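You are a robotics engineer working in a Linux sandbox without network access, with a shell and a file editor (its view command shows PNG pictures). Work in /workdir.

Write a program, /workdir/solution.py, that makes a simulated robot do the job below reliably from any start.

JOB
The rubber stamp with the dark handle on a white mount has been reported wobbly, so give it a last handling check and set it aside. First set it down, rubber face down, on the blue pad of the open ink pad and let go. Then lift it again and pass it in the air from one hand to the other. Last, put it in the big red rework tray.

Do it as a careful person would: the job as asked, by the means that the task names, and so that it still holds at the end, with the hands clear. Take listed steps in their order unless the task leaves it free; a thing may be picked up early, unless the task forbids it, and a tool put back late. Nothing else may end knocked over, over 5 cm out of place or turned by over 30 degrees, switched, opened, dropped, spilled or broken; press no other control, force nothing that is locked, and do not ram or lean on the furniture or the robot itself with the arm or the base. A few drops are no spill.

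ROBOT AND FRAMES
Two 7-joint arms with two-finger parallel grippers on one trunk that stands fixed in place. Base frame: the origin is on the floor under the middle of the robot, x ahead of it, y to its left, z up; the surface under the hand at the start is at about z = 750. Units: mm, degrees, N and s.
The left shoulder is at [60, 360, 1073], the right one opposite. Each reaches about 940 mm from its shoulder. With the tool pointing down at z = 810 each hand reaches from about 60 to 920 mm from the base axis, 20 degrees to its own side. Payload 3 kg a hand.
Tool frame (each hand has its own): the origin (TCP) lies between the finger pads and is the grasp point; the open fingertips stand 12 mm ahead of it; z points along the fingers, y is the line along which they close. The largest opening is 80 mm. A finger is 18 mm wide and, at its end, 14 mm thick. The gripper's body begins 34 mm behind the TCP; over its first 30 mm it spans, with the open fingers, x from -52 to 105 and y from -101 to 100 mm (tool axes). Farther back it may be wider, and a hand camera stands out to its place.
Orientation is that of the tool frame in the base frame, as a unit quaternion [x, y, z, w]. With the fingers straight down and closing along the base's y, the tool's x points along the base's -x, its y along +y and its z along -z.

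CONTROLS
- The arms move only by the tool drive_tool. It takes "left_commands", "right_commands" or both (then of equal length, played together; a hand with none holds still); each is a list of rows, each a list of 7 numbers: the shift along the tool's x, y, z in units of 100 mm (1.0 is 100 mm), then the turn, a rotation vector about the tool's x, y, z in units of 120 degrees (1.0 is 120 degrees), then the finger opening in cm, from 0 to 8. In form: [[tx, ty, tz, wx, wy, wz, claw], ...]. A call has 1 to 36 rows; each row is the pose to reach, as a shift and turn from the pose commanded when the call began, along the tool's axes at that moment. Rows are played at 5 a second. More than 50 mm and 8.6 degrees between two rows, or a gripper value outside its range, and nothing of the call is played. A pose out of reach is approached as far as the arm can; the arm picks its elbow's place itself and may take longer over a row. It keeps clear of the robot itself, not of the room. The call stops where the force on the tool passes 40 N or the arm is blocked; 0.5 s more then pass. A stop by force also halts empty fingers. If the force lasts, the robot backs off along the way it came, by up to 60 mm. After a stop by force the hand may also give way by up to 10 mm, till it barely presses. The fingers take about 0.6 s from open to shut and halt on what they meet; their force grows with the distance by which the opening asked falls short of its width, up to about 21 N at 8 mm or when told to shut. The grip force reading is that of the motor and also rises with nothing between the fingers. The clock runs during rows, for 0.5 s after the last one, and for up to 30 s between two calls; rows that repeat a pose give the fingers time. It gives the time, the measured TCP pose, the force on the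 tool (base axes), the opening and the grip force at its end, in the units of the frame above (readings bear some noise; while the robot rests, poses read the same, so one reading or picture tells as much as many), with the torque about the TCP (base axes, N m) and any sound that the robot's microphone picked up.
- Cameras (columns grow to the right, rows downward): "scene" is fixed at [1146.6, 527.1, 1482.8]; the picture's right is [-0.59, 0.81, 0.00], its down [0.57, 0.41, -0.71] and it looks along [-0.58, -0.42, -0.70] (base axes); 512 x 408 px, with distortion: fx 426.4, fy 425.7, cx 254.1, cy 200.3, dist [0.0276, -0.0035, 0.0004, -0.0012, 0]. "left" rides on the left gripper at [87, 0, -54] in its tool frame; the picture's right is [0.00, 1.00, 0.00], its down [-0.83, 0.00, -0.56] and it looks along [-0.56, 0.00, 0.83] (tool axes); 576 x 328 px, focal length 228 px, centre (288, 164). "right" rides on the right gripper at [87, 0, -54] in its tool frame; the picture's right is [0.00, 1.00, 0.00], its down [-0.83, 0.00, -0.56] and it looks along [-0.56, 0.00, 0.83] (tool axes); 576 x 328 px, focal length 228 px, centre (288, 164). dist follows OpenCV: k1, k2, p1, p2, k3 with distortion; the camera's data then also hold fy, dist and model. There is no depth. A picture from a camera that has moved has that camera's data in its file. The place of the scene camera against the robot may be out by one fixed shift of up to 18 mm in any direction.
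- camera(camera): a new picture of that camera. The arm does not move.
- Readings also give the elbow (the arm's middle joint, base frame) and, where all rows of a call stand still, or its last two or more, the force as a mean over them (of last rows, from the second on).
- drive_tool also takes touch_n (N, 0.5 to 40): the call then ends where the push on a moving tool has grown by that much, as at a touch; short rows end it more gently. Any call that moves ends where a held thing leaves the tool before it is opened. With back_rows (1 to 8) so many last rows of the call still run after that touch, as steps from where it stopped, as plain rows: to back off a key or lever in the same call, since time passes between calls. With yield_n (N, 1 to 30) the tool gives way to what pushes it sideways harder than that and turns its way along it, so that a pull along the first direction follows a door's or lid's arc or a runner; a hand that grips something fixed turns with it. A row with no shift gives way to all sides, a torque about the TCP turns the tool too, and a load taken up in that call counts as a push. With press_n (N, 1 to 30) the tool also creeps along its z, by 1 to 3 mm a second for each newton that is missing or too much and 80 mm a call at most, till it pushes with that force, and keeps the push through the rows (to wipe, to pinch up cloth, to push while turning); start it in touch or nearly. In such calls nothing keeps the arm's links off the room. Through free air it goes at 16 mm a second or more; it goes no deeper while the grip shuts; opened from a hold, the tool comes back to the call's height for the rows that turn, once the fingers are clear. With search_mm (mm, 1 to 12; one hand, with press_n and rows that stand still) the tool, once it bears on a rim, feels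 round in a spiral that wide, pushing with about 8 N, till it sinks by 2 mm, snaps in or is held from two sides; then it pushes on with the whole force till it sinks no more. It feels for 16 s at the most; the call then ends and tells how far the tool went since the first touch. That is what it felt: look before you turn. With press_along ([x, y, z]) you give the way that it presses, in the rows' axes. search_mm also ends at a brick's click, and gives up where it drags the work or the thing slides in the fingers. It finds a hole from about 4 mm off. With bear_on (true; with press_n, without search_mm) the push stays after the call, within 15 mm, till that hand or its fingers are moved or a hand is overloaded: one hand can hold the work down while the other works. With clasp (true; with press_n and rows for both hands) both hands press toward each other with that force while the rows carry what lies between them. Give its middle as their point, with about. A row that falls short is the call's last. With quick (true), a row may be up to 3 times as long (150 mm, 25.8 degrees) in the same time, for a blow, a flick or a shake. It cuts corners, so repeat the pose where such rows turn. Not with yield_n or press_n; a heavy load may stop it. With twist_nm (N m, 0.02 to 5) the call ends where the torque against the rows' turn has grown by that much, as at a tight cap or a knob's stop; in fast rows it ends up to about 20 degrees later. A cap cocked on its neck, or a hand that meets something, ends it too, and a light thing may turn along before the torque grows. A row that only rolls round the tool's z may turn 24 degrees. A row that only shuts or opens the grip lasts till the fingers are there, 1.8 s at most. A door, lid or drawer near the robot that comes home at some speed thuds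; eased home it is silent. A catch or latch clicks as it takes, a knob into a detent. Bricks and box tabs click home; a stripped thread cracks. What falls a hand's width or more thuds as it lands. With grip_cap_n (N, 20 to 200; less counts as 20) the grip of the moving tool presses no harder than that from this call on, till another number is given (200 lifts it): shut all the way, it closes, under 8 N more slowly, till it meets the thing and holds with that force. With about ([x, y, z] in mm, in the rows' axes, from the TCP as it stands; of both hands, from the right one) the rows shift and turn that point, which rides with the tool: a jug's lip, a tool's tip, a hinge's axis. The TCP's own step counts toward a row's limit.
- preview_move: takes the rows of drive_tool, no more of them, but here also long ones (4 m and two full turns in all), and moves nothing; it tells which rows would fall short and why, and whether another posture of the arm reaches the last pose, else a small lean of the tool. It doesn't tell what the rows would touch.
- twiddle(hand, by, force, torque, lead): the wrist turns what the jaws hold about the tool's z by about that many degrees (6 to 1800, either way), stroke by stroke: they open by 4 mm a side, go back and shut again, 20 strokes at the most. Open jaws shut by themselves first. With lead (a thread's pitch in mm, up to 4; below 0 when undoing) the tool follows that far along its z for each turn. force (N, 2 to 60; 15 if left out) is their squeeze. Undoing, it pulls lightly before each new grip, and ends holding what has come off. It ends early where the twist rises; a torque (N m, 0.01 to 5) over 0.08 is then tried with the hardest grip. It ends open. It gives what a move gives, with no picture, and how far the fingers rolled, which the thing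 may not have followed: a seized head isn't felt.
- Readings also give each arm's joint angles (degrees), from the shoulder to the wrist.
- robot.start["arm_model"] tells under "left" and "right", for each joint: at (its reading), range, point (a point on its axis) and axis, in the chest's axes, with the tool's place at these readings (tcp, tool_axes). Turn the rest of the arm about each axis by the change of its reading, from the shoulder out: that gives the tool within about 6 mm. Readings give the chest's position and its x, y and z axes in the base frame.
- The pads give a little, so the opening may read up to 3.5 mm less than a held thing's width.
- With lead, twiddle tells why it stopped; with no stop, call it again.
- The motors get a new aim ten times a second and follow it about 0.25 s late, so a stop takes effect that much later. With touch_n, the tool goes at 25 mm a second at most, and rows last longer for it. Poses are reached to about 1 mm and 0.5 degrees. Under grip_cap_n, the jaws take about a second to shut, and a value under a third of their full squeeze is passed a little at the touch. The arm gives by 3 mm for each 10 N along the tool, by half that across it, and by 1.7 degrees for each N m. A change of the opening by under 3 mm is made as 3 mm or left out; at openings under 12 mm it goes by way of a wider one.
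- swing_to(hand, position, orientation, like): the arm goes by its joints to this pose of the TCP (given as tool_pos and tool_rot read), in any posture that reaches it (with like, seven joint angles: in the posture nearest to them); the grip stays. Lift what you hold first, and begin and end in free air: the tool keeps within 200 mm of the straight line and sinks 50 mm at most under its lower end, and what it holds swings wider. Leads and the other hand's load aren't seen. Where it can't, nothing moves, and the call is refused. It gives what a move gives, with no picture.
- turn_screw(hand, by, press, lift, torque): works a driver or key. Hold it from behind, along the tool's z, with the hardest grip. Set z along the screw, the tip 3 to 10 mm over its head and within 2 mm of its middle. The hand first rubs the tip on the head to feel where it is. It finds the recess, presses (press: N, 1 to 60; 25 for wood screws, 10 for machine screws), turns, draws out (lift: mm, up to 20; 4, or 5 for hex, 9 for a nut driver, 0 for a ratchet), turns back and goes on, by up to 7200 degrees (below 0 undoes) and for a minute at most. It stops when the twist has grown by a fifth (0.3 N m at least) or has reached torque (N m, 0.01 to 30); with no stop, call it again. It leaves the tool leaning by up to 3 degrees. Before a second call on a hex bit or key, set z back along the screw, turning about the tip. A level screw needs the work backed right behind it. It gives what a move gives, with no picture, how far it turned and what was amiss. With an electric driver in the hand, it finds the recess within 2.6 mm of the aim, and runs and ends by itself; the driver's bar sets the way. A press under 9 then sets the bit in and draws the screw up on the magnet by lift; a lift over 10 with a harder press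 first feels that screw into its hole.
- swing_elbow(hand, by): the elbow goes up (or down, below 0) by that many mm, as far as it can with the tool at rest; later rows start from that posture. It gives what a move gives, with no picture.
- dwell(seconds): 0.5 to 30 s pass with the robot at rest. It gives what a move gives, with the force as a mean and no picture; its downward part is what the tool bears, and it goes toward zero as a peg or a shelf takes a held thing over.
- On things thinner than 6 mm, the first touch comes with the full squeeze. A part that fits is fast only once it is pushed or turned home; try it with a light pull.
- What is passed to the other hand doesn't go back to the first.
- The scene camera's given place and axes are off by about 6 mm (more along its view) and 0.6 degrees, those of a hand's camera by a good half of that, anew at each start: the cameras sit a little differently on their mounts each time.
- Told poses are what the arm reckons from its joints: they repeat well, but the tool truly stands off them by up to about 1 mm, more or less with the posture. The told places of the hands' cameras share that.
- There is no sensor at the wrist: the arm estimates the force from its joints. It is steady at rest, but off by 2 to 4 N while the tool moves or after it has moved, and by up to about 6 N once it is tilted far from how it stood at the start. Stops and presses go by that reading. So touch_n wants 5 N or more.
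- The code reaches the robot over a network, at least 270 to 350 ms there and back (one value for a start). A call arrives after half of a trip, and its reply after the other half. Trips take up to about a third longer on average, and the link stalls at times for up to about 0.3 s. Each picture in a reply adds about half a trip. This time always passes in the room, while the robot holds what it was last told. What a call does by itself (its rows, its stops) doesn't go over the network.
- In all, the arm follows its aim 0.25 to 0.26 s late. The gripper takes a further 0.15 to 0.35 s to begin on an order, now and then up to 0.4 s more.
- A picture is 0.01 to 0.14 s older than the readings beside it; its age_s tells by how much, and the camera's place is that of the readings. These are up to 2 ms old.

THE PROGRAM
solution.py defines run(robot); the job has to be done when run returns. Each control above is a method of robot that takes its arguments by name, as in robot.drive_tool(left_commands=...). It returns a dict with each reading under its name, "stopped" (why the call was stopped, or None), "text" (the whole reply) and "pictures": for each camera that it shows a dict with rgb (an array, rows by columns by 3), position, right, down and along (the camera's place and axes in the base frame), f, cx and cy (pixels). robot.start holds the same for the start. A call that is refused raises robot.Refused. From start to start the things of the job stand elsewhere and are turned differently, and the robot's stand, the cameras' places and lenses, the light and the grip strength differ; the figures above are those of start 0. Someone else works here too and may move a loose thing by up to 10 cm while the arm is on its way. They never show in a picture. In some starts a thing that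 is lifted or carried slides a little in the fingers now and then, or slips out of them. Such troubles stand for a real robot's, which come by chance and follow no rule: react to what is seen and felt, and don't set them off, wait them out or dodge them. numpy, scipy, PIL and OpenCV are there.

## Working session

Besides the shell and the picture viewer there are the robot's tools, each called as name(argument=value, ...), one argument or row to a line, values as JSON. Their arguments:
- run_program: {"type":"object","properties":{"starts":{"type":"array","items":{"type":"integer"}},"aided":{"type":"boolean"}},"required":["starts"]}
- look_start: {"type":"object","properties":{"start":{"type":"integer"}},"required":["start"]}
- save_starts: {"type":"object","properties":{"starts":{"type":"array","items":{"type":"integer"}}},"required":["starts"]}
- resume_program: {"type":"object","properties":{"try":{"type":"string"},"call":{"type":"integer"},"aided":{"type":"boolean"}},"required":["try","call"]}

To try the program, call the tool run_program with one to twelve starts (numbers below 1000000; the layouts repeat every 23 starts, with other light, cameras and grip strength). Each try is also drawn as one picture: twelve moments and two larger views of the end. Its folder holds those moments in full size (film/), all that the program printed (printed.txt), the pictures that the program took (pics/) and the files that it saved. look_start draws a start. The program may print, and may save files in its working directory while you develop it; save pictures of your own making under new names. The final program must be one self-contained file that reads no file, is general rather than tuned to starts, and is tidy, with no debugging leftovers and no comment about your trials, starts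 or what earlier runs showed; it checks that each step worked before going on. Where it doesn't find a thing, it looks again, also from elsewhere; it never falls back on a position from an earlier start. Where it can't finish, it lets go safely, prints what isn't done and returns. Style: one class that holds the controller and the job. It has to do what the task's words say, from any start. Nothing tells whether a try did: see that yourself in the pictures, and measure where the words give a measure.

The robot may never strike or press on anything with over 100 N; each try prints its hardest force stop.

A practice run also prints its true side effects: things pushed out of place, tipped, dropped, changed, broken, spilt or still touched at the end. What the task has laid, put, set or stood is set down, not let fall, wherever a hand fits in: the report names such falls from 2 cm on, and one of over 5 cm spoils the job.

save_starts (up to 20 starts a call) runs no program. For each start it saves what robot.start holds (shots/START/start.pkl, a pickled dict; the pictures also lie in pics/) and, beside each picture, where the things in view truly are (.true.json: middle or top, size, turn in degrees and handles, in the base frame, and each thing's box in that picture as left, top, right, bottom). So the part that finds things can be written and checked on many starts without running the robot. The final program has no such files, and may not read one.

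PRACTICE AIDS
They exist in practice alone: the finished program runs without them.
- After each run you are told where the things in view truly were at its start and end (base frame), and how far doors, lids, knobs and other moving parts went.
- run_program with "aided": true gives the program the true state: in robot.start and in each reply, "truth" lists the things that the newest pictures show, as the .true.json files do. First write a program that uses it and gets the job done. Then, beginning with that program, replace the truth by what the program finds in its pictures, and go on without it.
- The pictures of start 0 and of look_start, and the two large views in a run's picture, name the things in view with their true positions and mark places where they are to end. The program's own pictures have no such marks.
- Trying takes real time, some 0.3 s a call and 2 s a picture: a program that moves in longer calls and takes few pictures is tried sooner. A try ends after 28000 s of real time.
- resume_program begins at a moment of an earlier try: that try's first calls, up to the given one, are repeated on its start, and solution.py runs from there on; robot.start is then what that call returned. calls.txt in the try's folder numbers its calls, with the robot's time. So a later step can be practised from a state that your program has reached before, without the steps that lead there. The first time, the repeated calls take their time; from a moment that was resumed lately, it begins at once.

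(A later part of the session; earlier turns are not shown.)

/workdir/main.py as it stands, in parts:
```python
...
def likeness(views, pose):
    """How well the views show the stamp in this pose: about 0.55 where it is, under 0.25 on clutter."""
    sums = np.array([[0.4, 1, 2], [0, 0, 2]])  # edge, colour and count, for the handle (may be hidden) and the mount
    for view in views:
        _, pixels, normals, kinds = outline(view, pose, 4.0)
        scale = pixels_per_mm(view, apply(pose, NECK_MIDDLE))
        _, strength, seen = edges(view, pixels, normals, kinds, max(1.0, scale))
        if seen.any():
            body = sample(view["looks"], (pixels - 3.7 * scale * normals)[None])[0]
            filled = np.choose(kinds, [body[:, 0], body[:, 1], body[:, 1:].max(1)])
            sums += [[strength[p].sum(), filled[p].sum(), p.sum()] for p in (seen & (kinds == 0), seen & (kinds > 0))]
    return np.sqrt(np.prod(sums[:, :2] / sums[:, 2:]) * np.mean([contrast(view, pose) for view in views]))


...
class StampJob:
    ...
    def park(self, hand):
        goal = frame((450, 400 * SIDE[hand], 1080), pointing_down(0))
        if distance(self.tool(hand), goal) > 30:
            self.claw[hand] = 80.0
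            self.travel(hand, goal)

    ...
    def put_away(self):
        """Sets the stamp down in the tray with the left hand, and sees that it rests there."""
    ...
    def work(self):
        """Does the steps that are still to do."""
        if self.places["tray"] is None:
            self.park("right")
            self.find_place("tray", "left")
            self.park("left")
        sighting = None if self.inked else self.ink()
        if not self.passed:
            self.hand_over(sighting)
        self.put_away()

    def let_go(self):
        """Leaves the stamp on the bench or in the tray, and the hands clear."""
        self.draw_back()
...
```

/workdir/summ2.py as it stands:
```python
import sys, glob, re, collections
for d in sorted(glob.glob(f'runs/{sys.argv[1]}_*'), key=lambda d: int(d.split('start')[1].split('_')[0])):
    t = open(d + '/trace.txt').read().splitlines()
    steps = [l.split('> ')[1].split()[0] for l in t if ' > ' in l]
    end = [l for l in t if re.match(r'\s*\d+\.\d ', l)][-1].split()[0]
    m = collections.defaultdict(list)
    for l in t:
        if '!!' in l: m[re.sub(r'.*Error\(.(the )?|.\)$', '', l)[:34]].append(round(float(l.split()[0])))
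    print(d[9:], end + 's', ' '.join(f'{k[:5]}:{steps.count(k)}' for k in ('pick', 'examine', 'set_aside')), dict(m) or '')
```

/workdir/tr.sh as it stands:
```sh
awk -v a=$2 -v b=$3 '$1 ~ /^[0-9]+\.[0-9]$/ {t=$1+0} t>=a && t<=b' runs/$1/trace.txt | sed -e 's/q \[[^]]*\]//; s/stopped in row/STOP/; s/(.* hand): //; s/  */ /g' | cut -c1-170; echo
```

run_program(
  starts=[136,137,138,139,140,141,142,143,144,145],
)

```text
start 136: the program ran to its end; ended at 99 s after 58 calls; force stops 0; side effects: none; picture: runs/017_start136/film.png
truly, at the start (base frame, mm): rubber stamp middle [349.0, -258.0, 787.0], turned 84.0 degrees; ink pad top [314.0, 46.0, 764.0], turned -121.0 degrees; rework tray middle [570.0, 373.0, 785.0], turned 90.0 degrees; flux cleaner wick pot middle [740.0, -200.0, 799.0], turned 180.0 degrees; marker pen middle [610.0, -80.0, 759.0], turned -172.0 degrees; bench brush middle [550.0, -330.0, 767.0], turned -90.0 degrees; parts scale tare button middle [544.0, 15.0, 769.0], slid to -0.0 (shut 0.0, open 2.0); parts scale middle [630.0, 70.0, 759.0], turned -90.0 degrees
truly, at the end (base frame, mm): rubber stamp middle [572.0, 351.0, 767.0], turned 0.0 degrees; ink pad top [314.0, 46.0, 764.0], turned -121.0 degrees; rework tray middle [570.0, 373.0, 785.0], turned 90.0 degrees; bench brush middle [550.0, -330.0, 767.0], turned -90.0 degrees; lot book middle [555.0, -470.0, 753.0], turned -90.0 degrees; parts scale middle [630.0, 70.0, 759.0], turned -90.0 degrees; parts scale tare button middle [544.0, 15.0, 769.0], slid to -0.0 (shut 0.0, open 2.0)
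truly, parts that move: parts scale tare button slides from 0 (shut) to 2 (open) mm: -0 at the start, -0 to -0 on the way, -0 at the end
Done: the stamp stood on the ink pad, was passed from hand to hand and is in the rework tray.

start 137: the program ran to its end; ended at 99 s after 58 calls; force stops 0; side effects: none; picture: runs/017_start137/film.png
truly, at the start (base frame, mm): rubber stamp middle [575.0, -374.0, 787.0], turned 0.0 degrees; ink pad top [575.0, -202.0, 764.0], turned -22.0 degrees; rework tray middle [666.0, 324.0, 785.0], turned -169.0 degrees; ink pad middle [588.0, -168.0, 758.0], turned -22.0 degrees; parts scale tare button middle [744.0, -35.0, 769.0], slid to -0.0 (shut 0.0, open 2.0); bench brush middle [750.0, -380.0, 767.0], turned -90.0 degrees
truly, at the end (base frame, mm): rubber stamp middle [671.0, 296.0, 767.0], turned 10.0 degrees; ink pad top [575.0, -202.0, 764.0], turned -22.0 degrees; rework tray middle [666.0, 324.0, 785.0], turned -169.0 degrees; parts scale middle [830.0, 20.0, 759.0], turned -90.0 degrees; parts scale tare button middle [744.0, -35.0, 769.0], slid to -0.0 (shut 0.0, open 2.0); ink pad middle [588.0, -168.0, 758.0], turned -22.0 degrees; bench brush middle [750.0, -380.0, 767.0], turned -90.0 degrees
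truly, parts that move: parts scale tare button slides from 0 (shut) to 2 (open) mm: -0 at the start, -0 to -0 on the way, -0 at the end
Done: the stamp stood on the ink pad, was passed from hand to hand and is in the rework tray.

start 138: the program ran to its end; ended at 129 s after 76 calls; force stops 0; side effects: none; picture: runs/017_start138/film.png
truly, at the start (base frame, mm): rubber stamp middle [634.0, -235.0, 787.0], turned -149.0 degrees; ink pad top [509.0, 40.0, 764.0], turned 8.0 degrees; rework tray middle [610.0, 330.0, 785.0], turned -180.0 degrees; bench brush middle [700.0, -330.0, 767.0], turned -90.0 degrees; marker pen middle [760.0, -80.0, 759.0], turned -172.0 degrees; parts scale tare button middle [694.0, 15.0, 769.0], slid to -0.0 (shut 0.0, open 2.0); ink pad middle [504.0, 76.0, 758.0], turned 8.0 degrees; flux cleaner wick pot middle [890.0, -200.0, 799.0], turned -180.0 degrees; parts scale middle [780.0, 70.0, 759.0], turned -90.0 degrees; lot book middle [705.0, -470.0, 753.0], turned -90.0 degrees
truly, at the end (base frame, mm): rubber stamp middle [628.0, 331.0, 767.0], turned -90.0 degrees; ink pad top [509.0, 40.0, 764.0], turned 8.0 degrees; rework tray middle [610.0, 330.0, 785.0], turned -180.0 degrees; ink pad middle [504.0, 76.0, 758.0], turned 8.0 degrees; parts scale middle [780.0, 70.0, 759.0], turned -90.0 degrees; parts scale tare button middle [694.0, 15.0, 769.0], slid to -0.0 (shut 0.0, open 2.0); bench brush middle [700.0, -330.0, 767.0], turned -90.0 degrees; lot book middle [705.0, -470.0, 753.0], turned -90.0 degrees
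truly, parts that move: parts scale tare button slides from 0 (shut) to 2 (open) mm: -0 at the start, -0 to -0 on the way, -0 at the end
Done: the stamp stood on the ink pad, was passed from hand to hand and is in the rework tray.

start 139: the program ran to its end; ended at 105 s after 58 calls; force stops 0; side effects: none; picture: runs/017_start139/film.png
truly, at the start (base frame, mm): rubber stamp middle [622.0, -242.0, 787.0], turned 12.0 degrees; ink pad top [463.0, -11.0, 764.0], turned 97.0 degrees; rework tray middle [505.0, 323.0, 785.0], turned -10.0 degrees; bench brush middle [650.0, -380.0, 767.0], turned -90.0 degrees; ink pad middle [427.0, -15.0, 758.0], turned 97.0 degrees; parts scale tare button middle [644.0, -35.0, 769.0], slid to -0.0 (shut 0.0, open 2.0); marker pen middle [710.0, -130.0, 759.0], turned -172.0 degrees
truly, at the end (base frame, mm): rubber stamp middle [499.0, 293.0, 767.0], turned 172.0 degrees; ink pad top [463.0, -11.0, 764.0], turned 97.0 degrees; rework tray middle [505.0, 323.0, 785.0], turned -10.0 degrees; bench brush middle [650.0, -380.0, 767.0], turned -90.0 degrees; ink pad middle [427.0, -15.0, 758.0], turned 97.0 degrees; lot book middle [655.0, -520.0, 753.0], turned -90.0 degrees; parts scale middle [730.0, 20.0, 759.0], turned -90.0 degrees; parts scale tare button middle [644.0, -35.0, 769.0], slid to -0.0 (shut 0.0, open 2.0)
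truly, parts that move: parts scale tare button slides from 0 (shut) to 2 (open) mm: -0 at the start, -0 to -0 on the way, -0 at the end
Done: the stamp stood on the ink pad, was passed from hand to hand and is in the rework tray.

start 140: the program ran to its end; ended at 99 s after 58 calls; force stops 0; side effects: none; picture: runs/017_start140/film.png
truly, at the start (base frame, mm): rubber stamp middle [544.0, -321.0, 787.0], turned 40.0 degrees; ink pad top [496.0, -97.0, 764.0], turned -25.0 degrees; rework tray middle [560.0, 355.0, 785.0], turned -160.0 degrees; ink pad middle [511.0, -64.0, 758.0], turned -25.0 degrees; bench brush middle [700.0, -380.0, 767.0], turned -90.0 degrees; parts scale tare button middle [694.0, -35.0, 769.0], slid to -0.0 (shut 0.0, open 2.0); parts scale middle [780.0, 20.0, 759.0], turned -90.0 degrees; marker pen middle [760.0, -130.0, 759.0], turned -172.0 degrees
truly, at the end (base frame, mm): rubber stamp middle [570.0, 333.0, 767.0], turned 20.0 degrees; ink pad top [496.0, -97.0, 764.0], turned -25.0 degrees; rework tray middle [560.0, 355.0, 785.0], turned -160.0 degrees; bench brush middle [700.0, -380.0, 767.0], turned -90.0 degrees; lot book middle [705.0, -520.0, 753.0], turned -90.0 degrees; parts scale middle [780.0, 20.0, 759.0], turned -90.0 degrees; parts scale tare button middle [694.0, -35.0, 769.0], slid to -0.0 (shut 0.0, open 2.0)
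truly, parts that move: parts scale tare button slides from 0 (shut) to 2 (open) mm: -0 at the start, -0 to -0 on the way, -0 at the end
Done: the stamp stood on the ink pad, was passed from hand to hand and is in the rework tray.

start 141: the program ran to its end; ended at 103 s after 58 calls; force stops 0; side effects: none; picture: runs/017_start141/film.png
truly, at the start (base frame, mm): rubber stamp middle [360.0, -235.0, 787.0], turned 174.0 degrees; ink pad top [442.0, -17.0, 764.0], turned -163.0 degrees; rework tray middle [670.0, 335.0, 785.0], turned -171.0 degrees; parts scale tare button middle [644.0, -35.0, 769.0], slid to -0.0 (shut 0.0, open 2.0); marker pen middle [710.0, -130.0, 759.0], turned -172.0 degrees; ink pad middle [452.0, -52.0, 758.0], turned -163.0 degrees; parts scale middle [730.0, 20.0, 759.0], turned -90.0 degrees; bench brush middle [650.0, -380.0, 767.0], turned -90.0 degrees; flux cleaner wick pot middle [840.0, -250.0, 799.0], turned 180.0 degrees
truly, at the end (base frame, mm): rubber stamp middle [677.0, 308.0, 767.0], turned -170.0 degrees; ink pad top [442.0, -17.0, 764.0], turned -163.0 degrees; rework tray middle [670.0, 335.0, 785.0], turned -171.0 degrees; parts scale middle [730.0, 20.0, 759.0], turned -90.0 degrees; bench brush middle [650.0, -380.0, 767.0], turned -90.0 degrees; parts scale tare button middle [644.0, -35.0, 769.0], slid to -0.0 (shut 0.0, open 2.0); lot book middle [655.0, -520.0, 753.0], turned -90.0 degrees
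truly, parts that move: parts scale tare button slides from 0 (shut) to 2 (open) mm: -0 at the start, -0 to -0 on the way, -0 at the end
Done: the stamp stood on the ink pad, was passed from hand to hand and is in the rework tray.

start 142: the program ran to its end; ended at 104 s after 57 calls; force stops 0; side effects: none; picture: runs/017_start142/film.png
truly, at the start (base frame, mm): rubber stamp middle [409.0, -296.0, 787.0], turned 70.0 degrees; ink pad top [577.0, -251.0, 764.0], turned 5.0 degrees; rework tray middle [765.0, 349.0, 785.0], turned 173.0 degrees; ink pad middle [574.0, -215.0, 758.0], turned 5.0 degrees; bench brush middle [700.0, -380.0, 767.0], turned -90.0 degrees; parts scale tare button middle [694.0, -35.0, 769.0], slid to -0.0 (shut 0.0, open 2.0); parts scale middle [780.0, 20.0, 759.0], turned -90.0 degrees; lot book middle [705.0, -520.0, 753.0], turned -90.0 degrees; marker pen middle [760.0, -130.0, 759.0], turned -172.0 degrees
truly, at the end (base frame, mm): rubber stamp middle [763.0, 322.0, 767.0], turned 173.0 degrees; ink pad top [577.0, -251.0, 764.0], turned 5.0 degrees; rework tray middle [765.0, 349.0, 785.0], turned 173.0 degrees; parts scale middle [780.0, 20.0, 759.0], turned -90.0 degrees; ink pad middle [574.0, -215.0, 758.0], turned 5.0 degrees; bench brush middle [700.0, -380.0, 767.0], turned -90.0 degrees; parts scale tare button middle [694.0, -35.0, 769.0], slid to -0.0 (shut 0.0, open 2.0); lot book middle [705.0, -520.0, 753.0], turned -90.0 degrees; brass standoff middle [1029.0, 19.0, 767.0], turned -173.0 degrees
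truly, parts that move: parts scale tare button slides from 0 (shut) to 2 (open) mm: -0 at the start, -0 to -0 on the way, -0 at the end
Done: the stamp stood on the ink pad, was passed from hand to hand and is in the rework tray.

start 143: the program ran to its end; ended at 98 s after 57 calls; force stops 0; side effects: none; picture: runs/017_start143/film.png
truly, at the start (base frame, mm): rubber stamp middle [749.0, -172.0, 787.0], turned 145.0 degrees; ink pad top [553.0, -26.0, 764.0], turned 77.0 degrees; rework tray middle [587.0, 416.0, 785.0], turned 0.0 degrees; ink pad middle [518.0, -17.0, 758.0], turned 77.0 degrees; parts scale tare button middle [744.0, 15.0, 769.0], slid to -0.0 (shut 0.0, open 2.0); marker pen middle [810.0, -80.0, 759.0], turned -172.0 degrees; bench brush middle [750.0, -330.0, 767.0], turned -90.0 degrees
truly, at the end (base frame, mm): rubber stamp middle [587.0, 386.0, 767.0], turned -180.0 degrees; ink pad top [553.0, -26.0, 764.0], turned 77.0 degrees; rework tray middle [587.0, 416.0, 785.0], turned 0.0 degrees; bench brush middle [750.0, -330.0, 767.0], turned -90.0 degrees
truly, parts that move: parts scale tare button slides from 0 (shut) to 2 (open) mm: -0 at the start, -0 to -0 on the way, -0 at the end
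Done: the stamp stood on the ink pad, was passed from hand to hand and is in the rework tray.

start 144: the program ran to its end; ended at 103 s after 57 calls; force stops 0; side effects: none; picture: runs/017_start144/film.png
truly, at the start (base frame, mm): rubber stamp middle [668.0, -246.0, 787.0], turned 90.0 degrees; ink pad top [460.0, -115.0, 764.0], turned 5.0 degrees; rework tray middle [665.0, 345.0, 785.0], turned -100.0 degrees; parts scale tare button middle [694.0, -35.0, 769.0], slid to -0.0 (shut 0.0, open 2.0); ink pad middle [457.0, -79.0, 758.0], turned 5.0 degrees; parts scale middle [780.0, 20.0, 759.0], turned -90.0 degrees; bench brush middle [700.0, -380.0, 767.0], turned -90.0 degrees; marker pen middle [760.0, -130.0, 759.0], turned -172.0 degrees
truly, at the end (base frame, mm): rubber stamp middle [659.0, 313.0, 767.0], turned 170.0 degrees; ink pad top [460.0, -115.0, 764.0], turned 5.0 degrees; rework tray middle [665.0, 345.0, 785.0], turned -100.0 degrees; parts scale middle [780.0, 20.0, 759.0], turned -90.0 degrees; bench brush middle [700.0, -380.0, 767.0], turned -90.0 degrees; parts scale tare button middle [694.0, -35.0, 769.0], slid to -0.0 (shut 0.0, open 2.0); lot book middle [705.0, -520.0, 753.0], turned -90.0 degrees; ink pad middle [457.0, -79.0, 758.0], turned 5.0 degrees
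truly, parts that move: parts scale tare button slides from 0 (shut) to 2 (open) mm: -0 at the start, -0 to -0 on the way, -0 at the end
Done: the stamp stood on the ink pad, was passed from hand to hand and is in the rework tray.

start 145: the program ran to its end; ended at 175 s after 105 calls; force stops 0; side effects: none; picture: runs/017_start145/film.png
truly, at the start (base frame, mm): rubber stamp middle [570.0, -223.0, 787.0], turned -98.0 degrees; ink pad top [663.0, -101.0, 764.0], turned 179.0 degrees; rework tray middle [862.0, 400.0, 785.0], turned -162.0 degrees; bench brush middle [750.0, -330.0, 767.0], turned -90.0 degrees; ink pad middle [662.0, -137.0, 758.0], turned 179.0 degrees; lot book middle [755.0, -470.0, 753.0], turned -90.0 degrees; marker pen middle [810.0, -80.0, 759.0], turned -172.0 degrees; flux cleaner wick pot middle [940.0, -200.0, 799.0], turned -180.0 degrees; parts scale tare button middle [744.0, 15.0, 769.0], slid to -0.0 (shut 0.0, open 2.0)
truly, at the end (base frame, mm): rubber stamp middle [802.0, 377.0, 767.0], turned 18.0 degrees; ink pad top [663.0, -101.0, 764.0], turned 179.0 degrees; rework tray middle [862.0, 400.0, 785.0], turned -162.0 degrees; parts scale middle [830.0, 70.0, 759.0], turned -90.0 degrees; parts scale tare button middle [744.0, 15.0, 769.0], slid to -0.0 (shut 0.0, open 2.0); bench brush middle [750.0, -330.0, 767.0], turned -90.0 degrees; brass standoff middle [1079.0, 70.0, 767.0], turned -173.0 degrees
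truly, parts that move: parts scale tare button slides from 0 (shut) to 2 (open) mm: -0 at the start, -0 to -0 on the way, -0 at the end
Done: the stamp stood on the ink pad, was passed from hand to hand and is in the rework tray.
```

```bash
cd /workdir && python3 summ2.py 017
```

```text
start136 98.8s pick:2 exami:1 set_a:0 
start137 97.8s pick:2 exami:1 set_a:0 
start138 128.5s pick:3 exami:2 set_a:0 {'stamp slipped out of the fingers': [34]}
start139 103.8s pick:2 exami:1 set_a:0 
start140 98.3s pick:2 exami:1 set_a:0 
start141 102.7s pick:2 exami:1 set_a:0 
start142 103.4s pick:2 exami:1 set_a:0 
start143 97.4s pick:2 exami:1 set_a:0 
start144 101.9s pick:2 exami:1 set_a:0 
start145 174.6s pick:5 exami:4 set_a:0 {'stamp slipped out of the fingers': [85, 132], 'stamp is no longer where it was': [103]}
```

```bash
cd /workdir && ./tr.sh 017_start145 76 175 | grep '!!\| > \|stamp \[\|w 0\.\|left the' | cut -c1-130 | uniq
```

```text
 77.2 > put_away
 81.7 > bring_over tray 150
 84.7 l n=16 at [619.1 74.5 893.8] err 359.0 w 11.5 F [1.2, 2.0, 0.5] STOP 4 the held thing left the tool; 
 84.7 !! RuntimeError('the stamp slipped out of the fingers')
 84.7 > draw_back
 86.4 l n=4 at [619.6 114. 952.3] err 0.6 w 0.0 F [2.2, 1.9, -0.1] 
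 88.2 > put_away
 88.2 > find_stamp left
 92.1 > examine left
 99.1 > pick left
 stamp [576.8 14.4 759.6] tilt 88 grip ('left', 'ends', 'lean', 1, 'tostand', -88, (0.06), (0.0))
 102.8 !! RuntimeError('the stamp is no longer where it was')
 102.8 > draw_back
 106.7 > put_away
 106.7 > find_stamp left
 109.8 > examine left
 117.1 > pick left
 stamp [652.1 68.4 759.7] tilt 88 grip ('left', 'ends', 'lean', 1, 'tostand', -88, (0.1), (1.5))
 128.6 > bring_over tray 150
 132.1 l n=13 at [694. 148.1 875.4] err 261.5 w 41.8 F [0.4, -0.1, -1.1] STOP 4 the held thing left the tool; 
 132.1 !! RuntimeError('the stamp slipped out of the fingers')
 132.1 > draw_back
 133.7 l n=4 at [694.7 147.2 945.4] err 0.6 w 0.0 F [0.2, -0.8, -1.4] 
 135.5 > put_away
 135.5 > find_stamp left
 138.6 > examine left
 145.8 > pick left
 stamp [672.8 177.5 760. ] tilt 89 grip ('left', 'neck', 'lean', 0, 'tostand', -89, (0.09), (3.0))
 157.4 > bring_over tray 150
 162.2 > set_down 753.5
```

View /workdir/runs/017_start145/film.png

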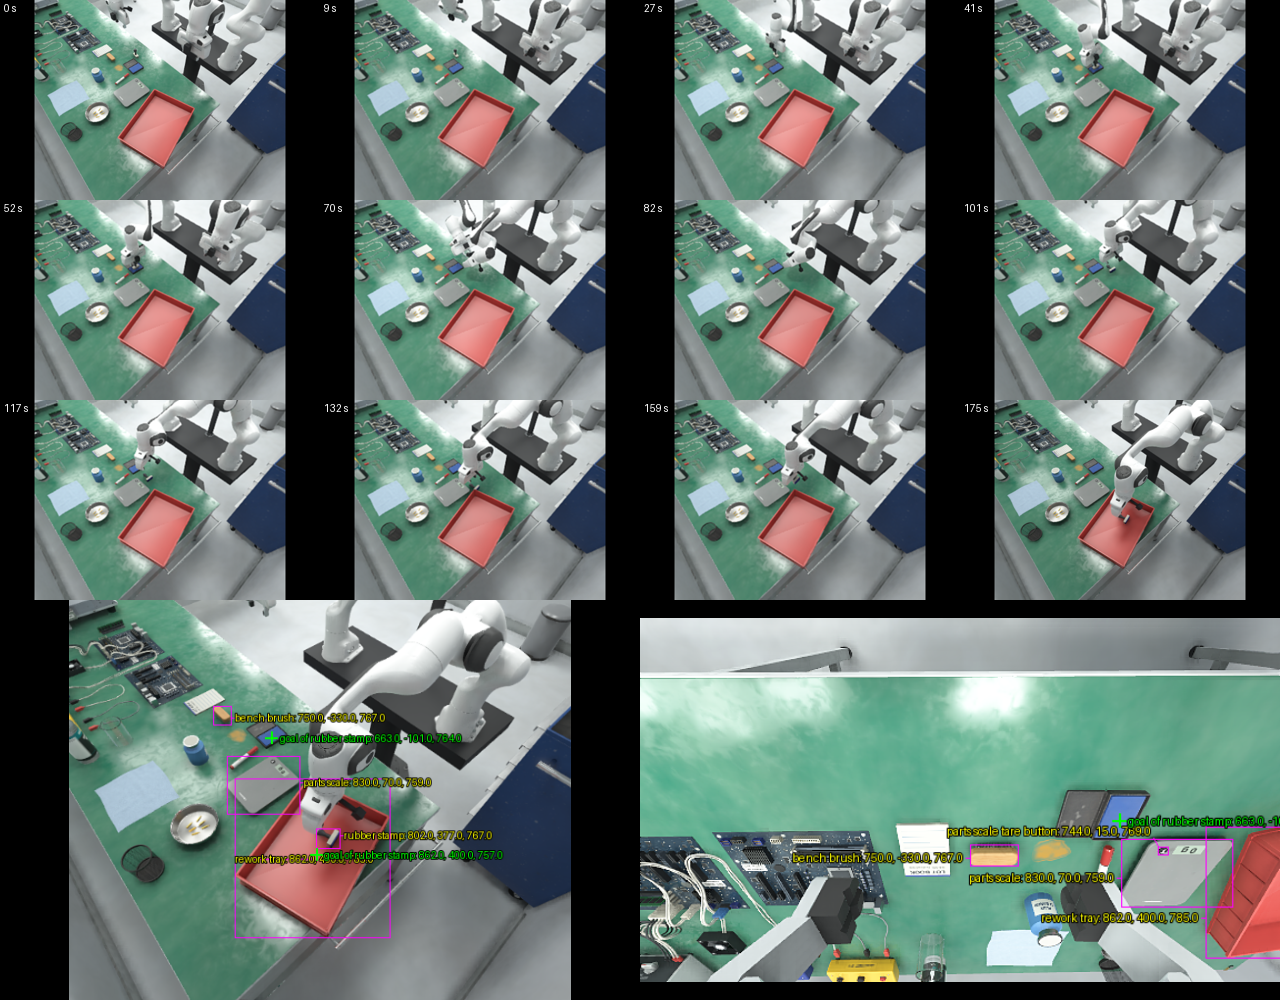

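```bash
cd /workdir && python3 - <<'E'
s = open('main.py').read()
s = s.replace('''        self.put_away()

    def let_go''', '''        self.put_away()
        self.park("left")

    def let_go''')
s = s.replace("in this pose: about 0.55 where it is, under 0.25 on clutter.", "in this pose, from 0 to 1, by its edges and its colours.")
open('main.py','w').write(s)
E
cp main.py solution.py && python3 -c "import solution" && grep -n -i 'truth\|pickle\|open(\|debug\|trial\|TODO\|start [0-9]' solution.py; grep -c '^class ' solution.py; grep -n 'print(' solution.py | cut -c1-110; md5sum solution.py
```

```text
1
1044:                print("The stamp has fallen into the tray where no hand fits in; it stays there.")
1099:            print(f"Mishap: {mishap}.")
1109:            print("Done: the stamp stood on the ink pad, was passed from hand to hand and is in the rewor
1116:        print("Not done: " + ", ".join(step for step in steps if not steps[step]) + ".")
49ff63826848baadc6f2819bd8cfa7cd  solution.py
```

run_program(
  starts=[5001],
)

```text
start 5001: the program ran to its end; ended at 109 s after 60 calls; force stops 0; side effects: none; picture: runs/018_start5001/film.png
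truly, at the start (base frame, mm): rubber stamp middle [500.0, -21.0, 787.0], turned 167.0 degrees; ink pad top [642.0, -212.0, 764.0], turned 3.0 degrees; rework tray middle [599.0, 410.0, 785.0], turned -161.0 degrees; ink pad middle [640.0, -177.0, 758.0], turned 3.0 degrees; bench brush middle [750.0, -330.0, 767.0], turned -90.0 degrees; parts scale tare button middle [744.0, 15.0, 769.0], slid to -0.0 (shut 0.0, open 2.0); marker pen middle [810.0, -80.0, 759.0], turned -172.0 degrees
truly, at the end (base frame, mm): rubber stamp middle [608.0, 382.0, 767.0], turned 19.0 degrees; ink pad top [642.0, -212.0, 764.0], turned 3.0 degrees; rework tray middle [599.0, 410.0, 785.0], turned -161.0 degrees; ink pad middle [640.0, -177.0, 758.0], turned 3.0 degrees; bench brush middle [750.0, -330.0, 767.0], turned -90.0 degrees
truly, parts that move: parts scale tare button slides from 0 (shut) to 2 (open) mm: -0 at the start, -0 to -0 on the way, -0 at the end
Done: the stamp stood on the ink pad, was passed from hand to hand and is in the rework tray.
```

run_program(
  starts=[5002,5003,5004,5005,5006,5007,5008,5009,5010,5011,5012],
)

```text
start 5002: the program ran to its end; ended at 102 s after 59 calls; force stops 0; side effects: none; picture: runs/019_start5002/film.png
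truly, at the start (base frame, mm): rubber stamp middle [462.0, -378.0, 787.0], turned 129.0 degrees; ink pad top [523.0, -246.0, 764.0], turned 51.0 degrees; rework tray middle [591.0, 283.0, 785.0], turned 4.0 degrees; bench brush middle [700.0, -380.0, 767.0], turned -90.0 degrees; ink pad middle [495.0, -223.0, 758.0], turned 51.0 degrees; lot book middle [705.0, -520.0, 753.0], turned -90.0 degrees; parts scale tare button middle [694.0, -35.0, 769.0], slid to -0.0 (shut 0.0, open 2.0)
truly, at the end (base frame, mm): rubber stamp middle [593.0, 257.0, 767.0], turned -177.0 degrees; ink pad top [523.0, -246.0, 764.0], turned 51.0 degrees; rework tray middle [591.0, 283.0, 785.0], turned 4.0 degrees; ink pad middle [495.0, -223.0, 758.0], turned 51.0 degrees; bench brush middle [700.0, -380.0, 767.0], turned -90.0 degrees; lot book middle [705.0, -520.0, 753.0], turned -90.0 degrees
truly, parts that move: parts scale tare button slides from 0 (shut) to 2 (open) mm: -0 at the start, -0 to -0 on the way, -0 at the end
Done: the stamp stood on the ink pad, was passed from hand to hand and is in the rework tray.

start 5003: the program ran to its end; ended at 105 s after 59 calls; force stops 0; side effects: none; picture: runs/019_start5003/film.png
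truly, at the start (base frame, mm): rubber stamp middle [356.0, -305.0, 787.0], turned 110.0 degrees; ink pad top [495.0, -26.0, 764.0], turned -34.0 degrees; rework tray middle [552.0, 361.0, 785.0], turned 168.0 degrees; parts scale tare button middle [644.0, -35.0, 769.0], slid to -0.0 (shut 0.0, open 2.0); ink pad middle [515.0, 4.0, 758.0], turned -34.0 degrees; marker pen middle [710.0, -130.0, 759.0], turned -172.0 degrees; bench brush middle [650.0, -380.0, 767.0], turned -90.0 degrees; parts scale middle [730.0, 20.0, 759.0], turned -90.0 degrees; flux cleaner wick pot middle [840.0, -250.0, 799.0], turned 180.0 degrees
truly, at the end (base frame, mm): rubber stamp middle [581.0, 355.0, 767.0], turned -101.0 degrees; ink pad top [495.0, -26.0, 764.0], turned -34.0 degrees; rework tray middle [552.0, 361.0, 785.0], turned 168.0 degrees; bench brush middle [650.0, -380.0, 767.0], turned -90.0 degrees; lot book middle [655.0, -520.0, 753.0], turned -90.0 degrees
truly, parts that move: parts scale tare button slides from 0 (shut) to 2 (open) mm: -0 at the start, -0 to -0 on the way, -0 at the end
Done: the stamp stood on the ink pad, was passed from hand to hand and is in the rework tray.

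start 5004: the program ran to its end; ended at 110 s after 59 calls; force stops 0; side effects: none; picture: runs/019_start5004/film.png
truly, at the start (base frame, mm): rubber stamp middle [617.0, -397.0, 787.0], turned -55.0 degrees; ink pad top [541.0, -254.0, 764.0], turned 9.0 degrees; rework tray middle [563.0, 357.0, 785.0], turned -11.0 degrees; ink pad middle [535.0, -218.0, 758.0], turned 9.0 degrees; bench brush middle [700.0, -380.0, 767.0], turned -90.0 degrees; lot book middle [705.0, -520.0, 753.0], turned -90.0 degrees
truly, at the end (base frame, mm): rubber stamp middle [586.0, 352.0, 767.0], turned 79.0 degrees; ink pad top [541.0, -254.0, 764.0], turned 9.0 degrees; rework tray middle [563.0, 357.0, 785.0], turned -11.0 degrees; ink pad middle [535.0, -218.0, 758.0], turned 9.0 degrees; bench brush middle [700.0, -380.0, 767.0], turned -90.0 degrees; lot book middle [705.0, -520.0, 753.0], turned -90.0 degrees
truly, parts that move: parts scale tare button slides from 0 (shut) to 2 (open) mm: -0 at the start, -0 to -0 on the way, -0 at the end
Done: the stamp stood on the ink pad, was passed from hand to hand and is in the rework tray.

start 5005: the program ran to its end; ended at 129 s after 75 calls; force stops 0; side effects: none; picture: runs/019_start5005/film.png
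truly, at the start (base frame, mm): rubber stamp middle [544.0, -207.0, 787.0], turned -99.0 degrees; ink pad top [409.0, 26.0, 764.0], turned -40.0 degrees; rework tray middle [612.0, 384.0, 785.0], turned 172.0 degrees; parts scale tare button middle [644.0, -35.0, 769.0], slid to -0.0 (shut 0.0, open 2.0); ink pad middle [432.0, 54.0, 758.0], turned -40.0 degrees; marker pen middle [710.0, -130.0, 759.0], turned -172.0 degrees; parts scale middle [730.0, 20.0, 759.0], turned -90.0 degrees; bench brush middle [650.0, -380.0, 767.0], turned -90.0 degrees
truly, at the end (base frame, mm): rubber stamp middle [637.0, 381.0, 767.0], turned 81.0 degrees; ink pad top [409.0, 26.0, 764.0], turned -40.0 degrees; rework tray middle [612.0, 384.0, 785.0], turned 172.0 degrees; bench brush middle [650.0, -380.0, 767.0], turned -90.0 degrees; lot book middle [655.0, -520.0, 753.0], turned -90.0 degrees
truly, parts that move: parts scale tare button slides from 0 (shut) to 2 (open) mm: -0 at the start, -0 to -0 on the way, -0 at the end
Mishap: the stamp slipped out of the fingers.
Done: the stamp stood on the ink pad, was passed from hand to hand and is in the rework tray.

start 5006: the program ran to its end; ended at 102 s after 57 calls; force stops 0; side effects: none; picture: runs/019_start5006/film.png
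truly, at the start (base frame, mm): rubber stamp middle [334.0, -256.0, 787.0], turned -134.0 degrees; ink pad top [324.0, -94.0, 764.0], turned -17.0 degrees; rework tray middle [647.0, 402.0, 785.0], turned 10.0 degrees; bench brush middle [550.0, -330.0, 767.0], turned -90.0 degrees; parts scale tare button middle [544.0, 15.0, 769.0], slid to -0.0 (shut 0.0, open 2.0); marker pen middle [610.0, -80.0, 759.0], turned -172.0 degrees; parts scale middle [630.0, 70.0, 759.0], turned -90.0 degrees; flux cleaner wick pot middle [740.0, -200.0, 799.0], turned 180.0 degrees; ink pad middle [335.0, -59.0, 758.0], turned -17.0 degrees; lot book middle [555.0, -470.0, 753.0], turned -90.0 degrees
truly, at the end (base frame, mm): rubber stamp middle [672.0, 406.0, 767.0], turned 99.0 degrees; ink pad top [324.0, -94.0, 764.0], turned -17.0 degrees; rework tray middle [647.0, 402.0, 785.0], turned 10.0 degrees; bench brush middle [550.0, -330.0, 767.0], turned -90.0 degrees; lot book middle [555.0, -470.0, 753.0], turned -90.0 degrees
truly, parts that move: parts scale tare button slides from 0 (shut) to 2 (open) mm: -0 at the start, -0 to -0 on the way, -0 at the end
Done: the stamp stood on the ink pad, was passed from hand to hand and is in the rework tray.

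start 5007: the program ran to its end; ended at 103 s after 59 calls; force stops 0; side effects: none; picture: runs/019_start5007/film.png
truly, at the start (base frame, mm): rubber stamp middle [405.0, -315.0, 787.0], turned -72.0 degrees; ink pad top [476.0, -59.0, 764.0], turned -76.0 degrees; rework tray middle [527.0, 303.0, 785.0], turned -174.0 degrees; ink pad middle [511.0, -50.0, 758.0], turned -76.0 degrees; bench brush middle [700.0, -380.0, 767.0], turned -90.0 degrees; parts scale tare button middle [694.0, -35.0, 769.0], slid to -0.0 (shut 0.0, open 2.0); marker pen middle [760.0, -130.0, 759.0], turned -172.0 degrees; parts scale middle [780.0, 20.0, 759.0], turned -90.0 degrees
truly, at the end (base frame, mm): rubber stamp middle [532.0, 274.0, 767.0], turned 6.0 degrees; ink pad top [476.0, -59.0, 764.0], turned -76.0 degrees; rework tray middle [527.0, 303.0, 785.0], turned -174.0 degrees; bench brush middle [700.0, -380.0, 767.0], turned -90.0 degrees; lot book middle [705.0, -520.0, 753.0], turned -90.0 degrees
truly, parts that move: parts scale tare button slides from 0 (shut) to 2 (open) mm: -0 at the start, -0 to -0 on the way, -0 at the end
Done: the stamp stood on the ink pad, was passed from hand to hand and is in the rework tray.

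start 5008: the program ran to its end; ended at 106 s after 57 calls; force stops 0; side effects: none; picture: runs/019_start5008/film.png
truly, at the start (base frame, mm): rubber stamp middle [483.0, -124.0, 787.0], turned 137.0 degrees; ink pad top [616.0, -298.0, 764.0], turned 32.0 degrees; rework tray middle [687.0, 345.0, 785.0], turned -87.0 degrees; ink pad middle [597.0, -267.0, 758.0], turned 32.0 degrees; parts scale tare button middle [744.0, -35.0, 769.0], slid to -0.0 (shut 0.0, open 2.0); parts scale middle [830.0, 20.0, 759.0], turned -90.0 degrees; bench brush middle [750.0, -380.0, 767.0], turned -90.0 degrees
truly, at the end (base frame, mm): rubber stamp middle [689.0, 320.0, 767.0], turned 4.0 degrees; ink pad top [616.0, -298.0, 764.0], turned 32.0 degrees; rework tray middle [687.0, 345.0, 785.0], turned -87.0 degrees; ink pad middle [597.0, -267.0, 758.0], turned 32.0 degrees; bench brush middle [750.0, -380.0, 767.0], turned -90.0 degrees
truly, parts that move: parts scale tare button slides from 0 (shut) to 2 (open) mm: -0 at the start, -0 to -0 on the way, -0 at the end
Done: the stamp stood on the ink pad, was passed from hand to hand and is in the rework tray.

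start 5009: the program ran to its end; ended at 102 s after 60 calls; force stops 0; side effects: none; picture: runs/019_start5009/film.png
truly, at the start (base frame, mm): rubber stamp middle [550.0, -242.0, 787.0], turned 19.0 degrees; ink pad top [489.0, -13.0, 764.0], turned 158.0 degrees; rework tray middle [544.0, 370.0, 785.0], turned -2.0 degrees; ink pad middle [475.0, -46.0, 758.0], turned 158.0 degrees; bench brush middle [650.0, -380.0, 767.0], turned -90.0 degrees; parts scale tare button middle [644.0, -35.0, 769.0], slid to -0.0 (shut 0.0, open 2.0); marker pen middle [710.0, -130.0, 759.0], turned -172.0 degrees; flux cleaner wick pot middle [840.0, -250.0, 799.0], turned 180.0 degrees; parts scale middle [730.0, 20.0, 759.0], turned -90.0 degrees; lot book middle [655.0, -520.0, 753.0], turned -90.0 degrees
truly, at the end (base frame, mm): rubber stamp middle [543.0, 334.0, 767.0], turned -3.0 degrees; ink pad top [489.0, -13.0, 764.0], turned 158.0 degrees; rework tray middle [544.0, 370.0, 785.0], turned -2.0 degrees; bench brush middle [650.0, -380.0, 767.0], turned -90.0 degrees; lot book middle [655.0, -520.0, 753.0], turned -90.0 degrees
truly, parts that move: parts scale tare button slides from 0 (shut) to 2 (open) mm: -0 at the start, -0 to -0 on the way, -0 at the end
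Done: the stamp stood on the ink pad, was passed from hand to hand and is in the rework tray.

start 5010: the program ran to its end; ended at 107 s after 58 calls; force stops 0; side effects: none; picture: runs/019_start5010/film.png
truly, at the start (base frame, mm): rubber stamp middle [491.0, -412.0, 787.0], turned -30.0 degrees; ink pad top [530.0, -106.0, 764.0], turned 134.0 degrees; rework tray middle [641.0, 374.0, 785.0], turned -171.0 degrees; parts scale middle [730.0, 20.0, 759.0], turned -90.0 degrees; parts scale tare button middle [644.0, -35.0, 769.0], slid to -0.0 (shut 0.0, open 2.0); bench brush middle [650.0, -380.0, 767.0], turned -90.0 degrees; ink pad middle [504.0, -131.0, 758.0], turned 134.0 degrees; marker pen middle [710.0, -130.0, 759.0], turned -172.0 degrees; flux cleaner wick pot middle [840.0, -250.0, 799.0], turned -180.0 degrees; brass standoff middle [979.0, 41.0, 767.0], turned 169.0 degrees; brass standoff middle [979.0, 20.0, 767.0], turned -173.0 degrees; brass standoff middle [979.0, -1.0, 767.0], turned -155.0 degrees; lot book middle [655.0, -520.0, 753.0], turned -90.0 degrees
truly, at the end (base frame, mm): rubber stamp middle [665.0, 376.0, 767.0], turned 99.0 degrees; ink pad top [530.0, -106.0, 764.0], turned 134.0 degrees; rework tray middle [641.0, 374.0, 785.0], turned -171.0 degrees; bench brush middle [650.0, -380.0, 767.0], turned -90.0 degrees; lot book middle [655.0, -520.0, 753.0], turned -90.0 degrees; ink pad middle [504.0, -131.0, 758.0], turned 134.0 degrees
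truly, parts that move: parts scale tare button slides from 0 (shut) to 2 (open) mm: -0 at the start, -0 to -0 on the way, -0 at the end
Done: the stamp stood on the ink pad, was passed from hand to hand and is in the rework tray.

start 5011: the program ran to its end; ended at 103 s after 58 calls; force stops 0; side effects: none; picture: runs/019_start5011/film.png
truly, at the start (base frame, mm): rubber stamp middle [635.0, -151.0, 787.0], turned 142.0 degrees; ink pad top [424.0, -26.0, 764.0], turned -166.0 degrees; rework tray middle [435.0, 385.0, 785.0], turned -174.0 degrees; flux cleaner wick pot middle [740.0, -200.0, 799.0], turned 180.0 degrees; marker pen middle [610.0, -80.0, 759.0], turned -172.0 degrees; parts scale tare button middle [544.0, 15.0, 769.0], slid to -0.0 (shut 0.0, open 2.0); bench brush middle [550.0, -330.0, 767.0], turned -90.0 degrees; ink pad middle [433.0, -61.0, 758.0], turned -166.0 degrees; parts scale middle [630.0, 70.0, 759.0], turned -90.0 degrees; brass standoff middle [879.0, 48.0, 767.0], turned -155.0 degrees; lot book middle [555.0, -470.0, 753.0], turned -90.0 degrees
truly, at the end (base frame, mm): rubber stamp middle [440.0, 353.0, 767.0], turned -174.0 degrees; ink pad top [424.0, -26.0, 764.0], turned -166.0 degrees; rework tray middle [435.0, 385.0, 785.0], turned -174.0 degrees; bench brush middle [550.0, -330.0, 767.0], turned -90.0 degrees; lot book middle [555.0, -470.0, 753.0], turned -90.0 degrees
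truly, parts that move: parts scale tare button slides from 0 (shut) to 2 (open) mm: -0 at the start, -0 to -0 on the way, -0 at the end
Done: the stamp stood on the ink pad, was passed from hand to hand and is in the rework tray.

start 5012: the program ran to its end; ended at 106 s after 59 calls; force stops 0; side effects: none; picture: runs/019_start5012/film.png
truly, at the start (base frame, mm): rubber stamp middle [349.0, -258.0, 787.0], turned 84.0 degrees; ink pad top [314.0, 46.0, 764.0], turned -121.0 degrees; rework tray middle [570.0, 373.0, 785.0], turned 90.0 degrees; flux cleaner wick pot middle [740.0, -200.0, 799.0], turned 180.0 degrees; marker pen middle [610.0, -80.0, 759.0], turned -172.0 degrees; parts scale tare button middle [544.0, 15.0, 769.0], slid to -0.0 (shut 0.0, open 2.0); parts scale middle [630.0, 70.0, 759.0], turned -90.0 degrees; bench brush middle [550.0, -330.0, 767.0], turned -90.0 degrees; ink pad middle [345.0, 27.0, 758.0], turned -121.0 degrees
truly, at the end (base frame, mm): rubber stamp middle [572.0, 348.0, 767.0], turned 0.0 degrees; ink pad top [314.0, 46.0, 764.0], turned -121.0 degrees; rework tray middle [570.0, 373.0, 785.0], turned 90.0 degrees; bench brush middle [550.0, -330.0, 767.0], turned -90.0 degrees; lot book middle [555.0, -470.0, 753.0], turned -90.0 degrees
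truly, parts that move: parts scale tare button slides from 0 (shut) to 2 (open) mm: -0 at the start, -0 to -0 on the way, -0 at the end
Done: the stamp stood on the ink pad, was passed from hand to hand and is in the rework tray.
```

```bash
cd /workdir && ls runs/019_start5002/pics | grep -v json | tr '\n' ' '; echo; sed -n '22,28p;38,48p' runs/019_start5002/calls.txt | cut -c1-110
```

```text
000_left.png 000_right.png 000_scene.png 002_scene.png 004_left.png 008_right.png 011_right.png 013_right.png 017_right.png 019_right.png 023_right.png 027_right.png 034_right.png 035_right.png 039_right.png 043_right.png 045_right.png 050_left.png 051_right.png 054_right.png 063_left.png 073_left.png 
22 34.7 s camera
23 36.9 s drive_tool
24 39.2 s drive_tool
25 40.8 s drive_tool
26 42.4 s drive_tool
27 44.3 s dwell
28 44.6 s camera
38 62.8 s drive_tool
39 64.5 s drive_tool
40 64.8 s camera
41 65.2 s camera
42 68.6 s drive_tool
43 69.0 s camera
44 71.5 s drive_tool
45 73.3 s drive_tool
46 75.2 s drive_tool
47 79.6 s drive_tool
48 80.9 s drive_tool
```

```bash
cd /workdir && cat > check.py <<'E'
import glob, sys, os, numpy as np, cv2
from PIL import Image
tiles = []
for d in sorted(sum([glob.glob('runs/' + a) for a in sys.argv[1:]], [])):
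    pics = [p for p in sorted(glob.glob(d + '/pics/*.png')) if 'scene' not in p and not os.path.basename(p).startswith('000')]
    calls = [l.split() for l in open(d + '/calls.txt') if l[0].isdigit()]
    cams = [c for c in calls if c[3] == 'camera']
    allp = [p for p in sorted(glob.glob(d + '/pics/*.png')) if not os.path.basename(p).startswith('000')]
    assert len(cams) == len(allp), (d, len(cams), len(allp))
    after_dwell = [allp[i] for i, c in enumerate(cams) if calls[calls.index(c) - 1][3] == 'dwell' and 'right' in allp[i]]
    last_right = [p for p in pics if 'right' in p][-1]
    row = []
    for p in (after_dwell[-1], last_right, pics[-1]):
        im = np.array(Image.open(p).convert('RGB'))[:, 108:468]
        row.append(cv2.resize(im, (252, 230), interpolation=cv2.INTER_AREA))
    t = np.ascontiguousarray(np.hstack(row)); cv2.putText(t, d.split('start')[1], (4, 16), 0, 0.6, (255, 0, 255), 2); tiles.append(t)
if len(tiles) % 2: tiles.append(np.zeros_like(tiles[0]))
Image.fromarray(np.vstack([np.hstack(tiles[i:i + 2]) for i in range(0, len(tiles), 2)])).save('view.png')
E
python3 check.py '018*' '019*'
```

```text
(no output)
```

View /workdir/view.png

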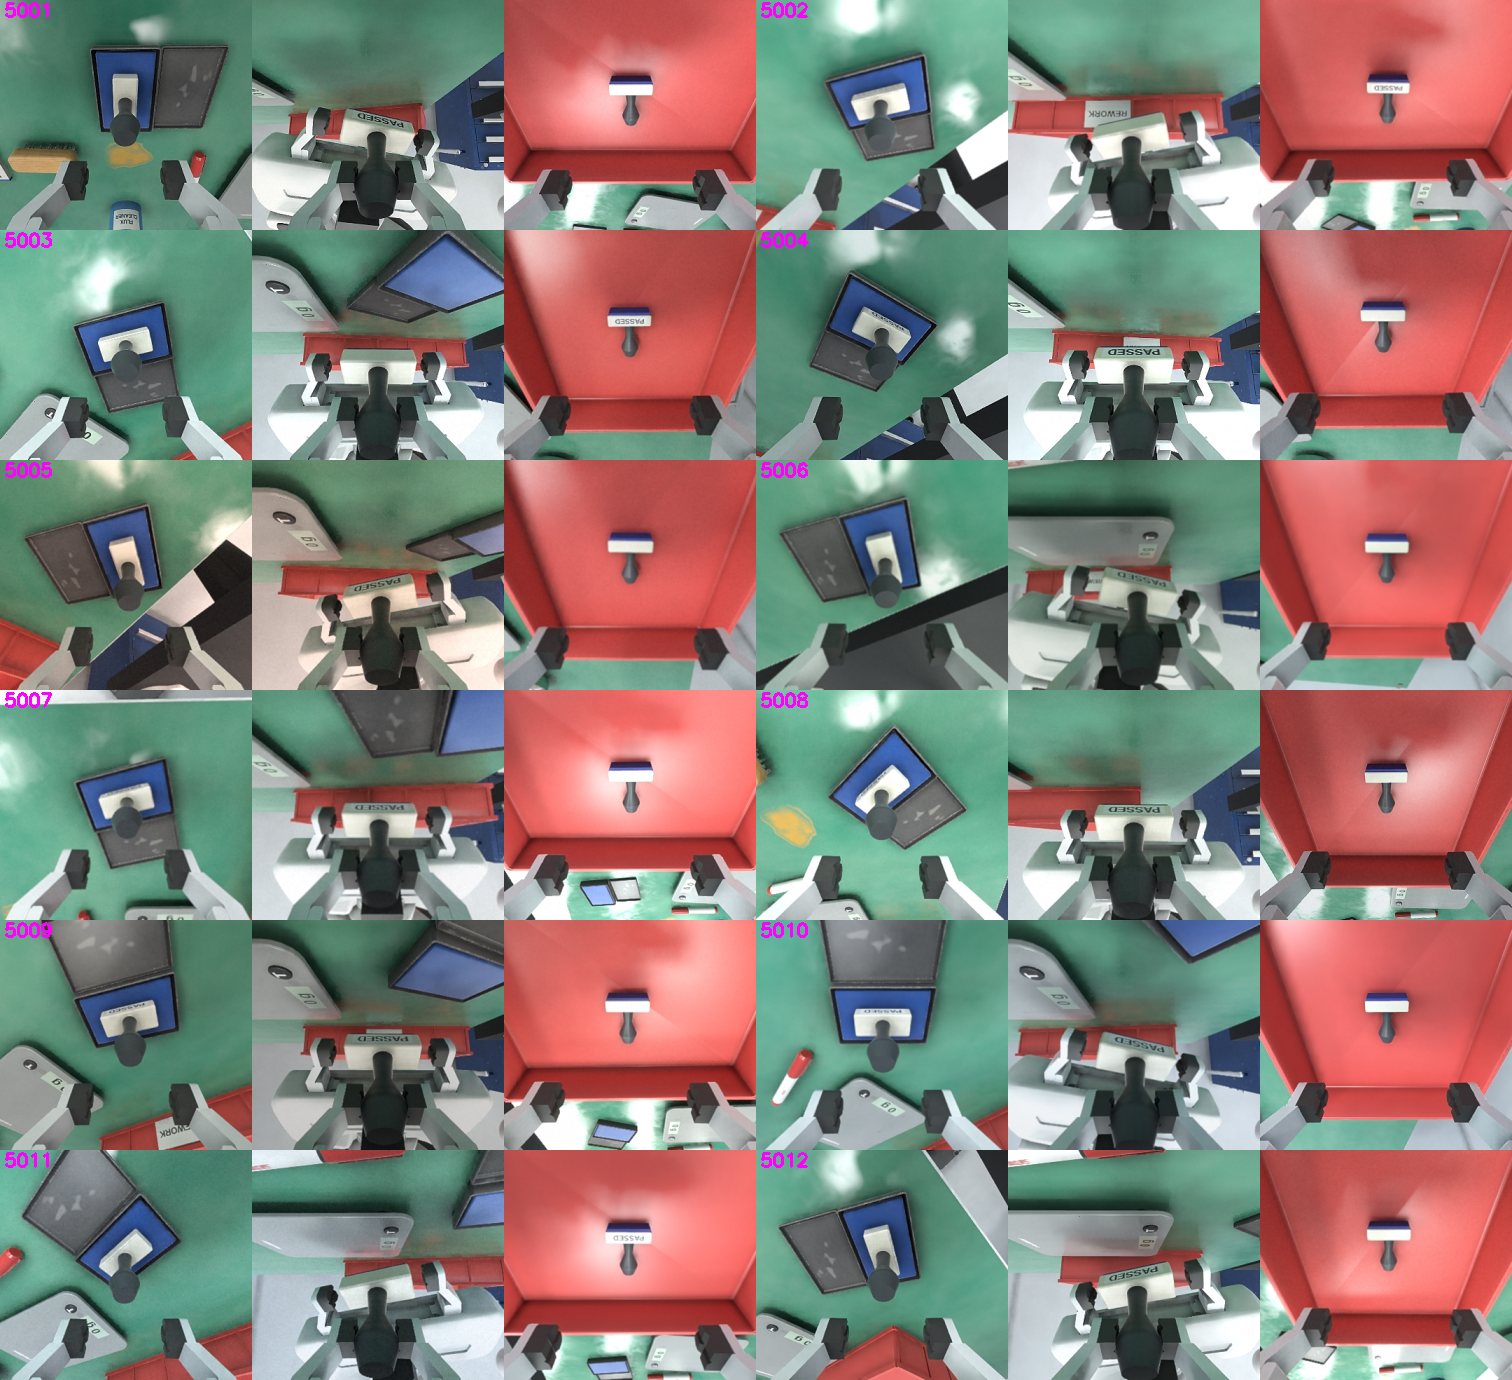

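```bash
cd /workdir && md5sum solution.py main.py && grep -n '^import\|^from' solution.py && cat runs/018*/printed.txt runs/019*/printed.txt | sort | uniq -c | cut -c1-110
```

```text
49ff63826848baadc6f2819bd8cfa7cd  solution.py
49ff63826848baadc6f2819bd8cfa7cd  main.py
5:from itertools import product
7:import cv2
8:import numpy as np
9:from scipy.optimize import minimize
10:from scipy.spatial.transform import Rotation as Rot
     12 Done: the stamp stood on the ink pad, was passed from hand to hand and is in the rework tray.
      1 Mishap: the stamp slipped out of the fingers.
```

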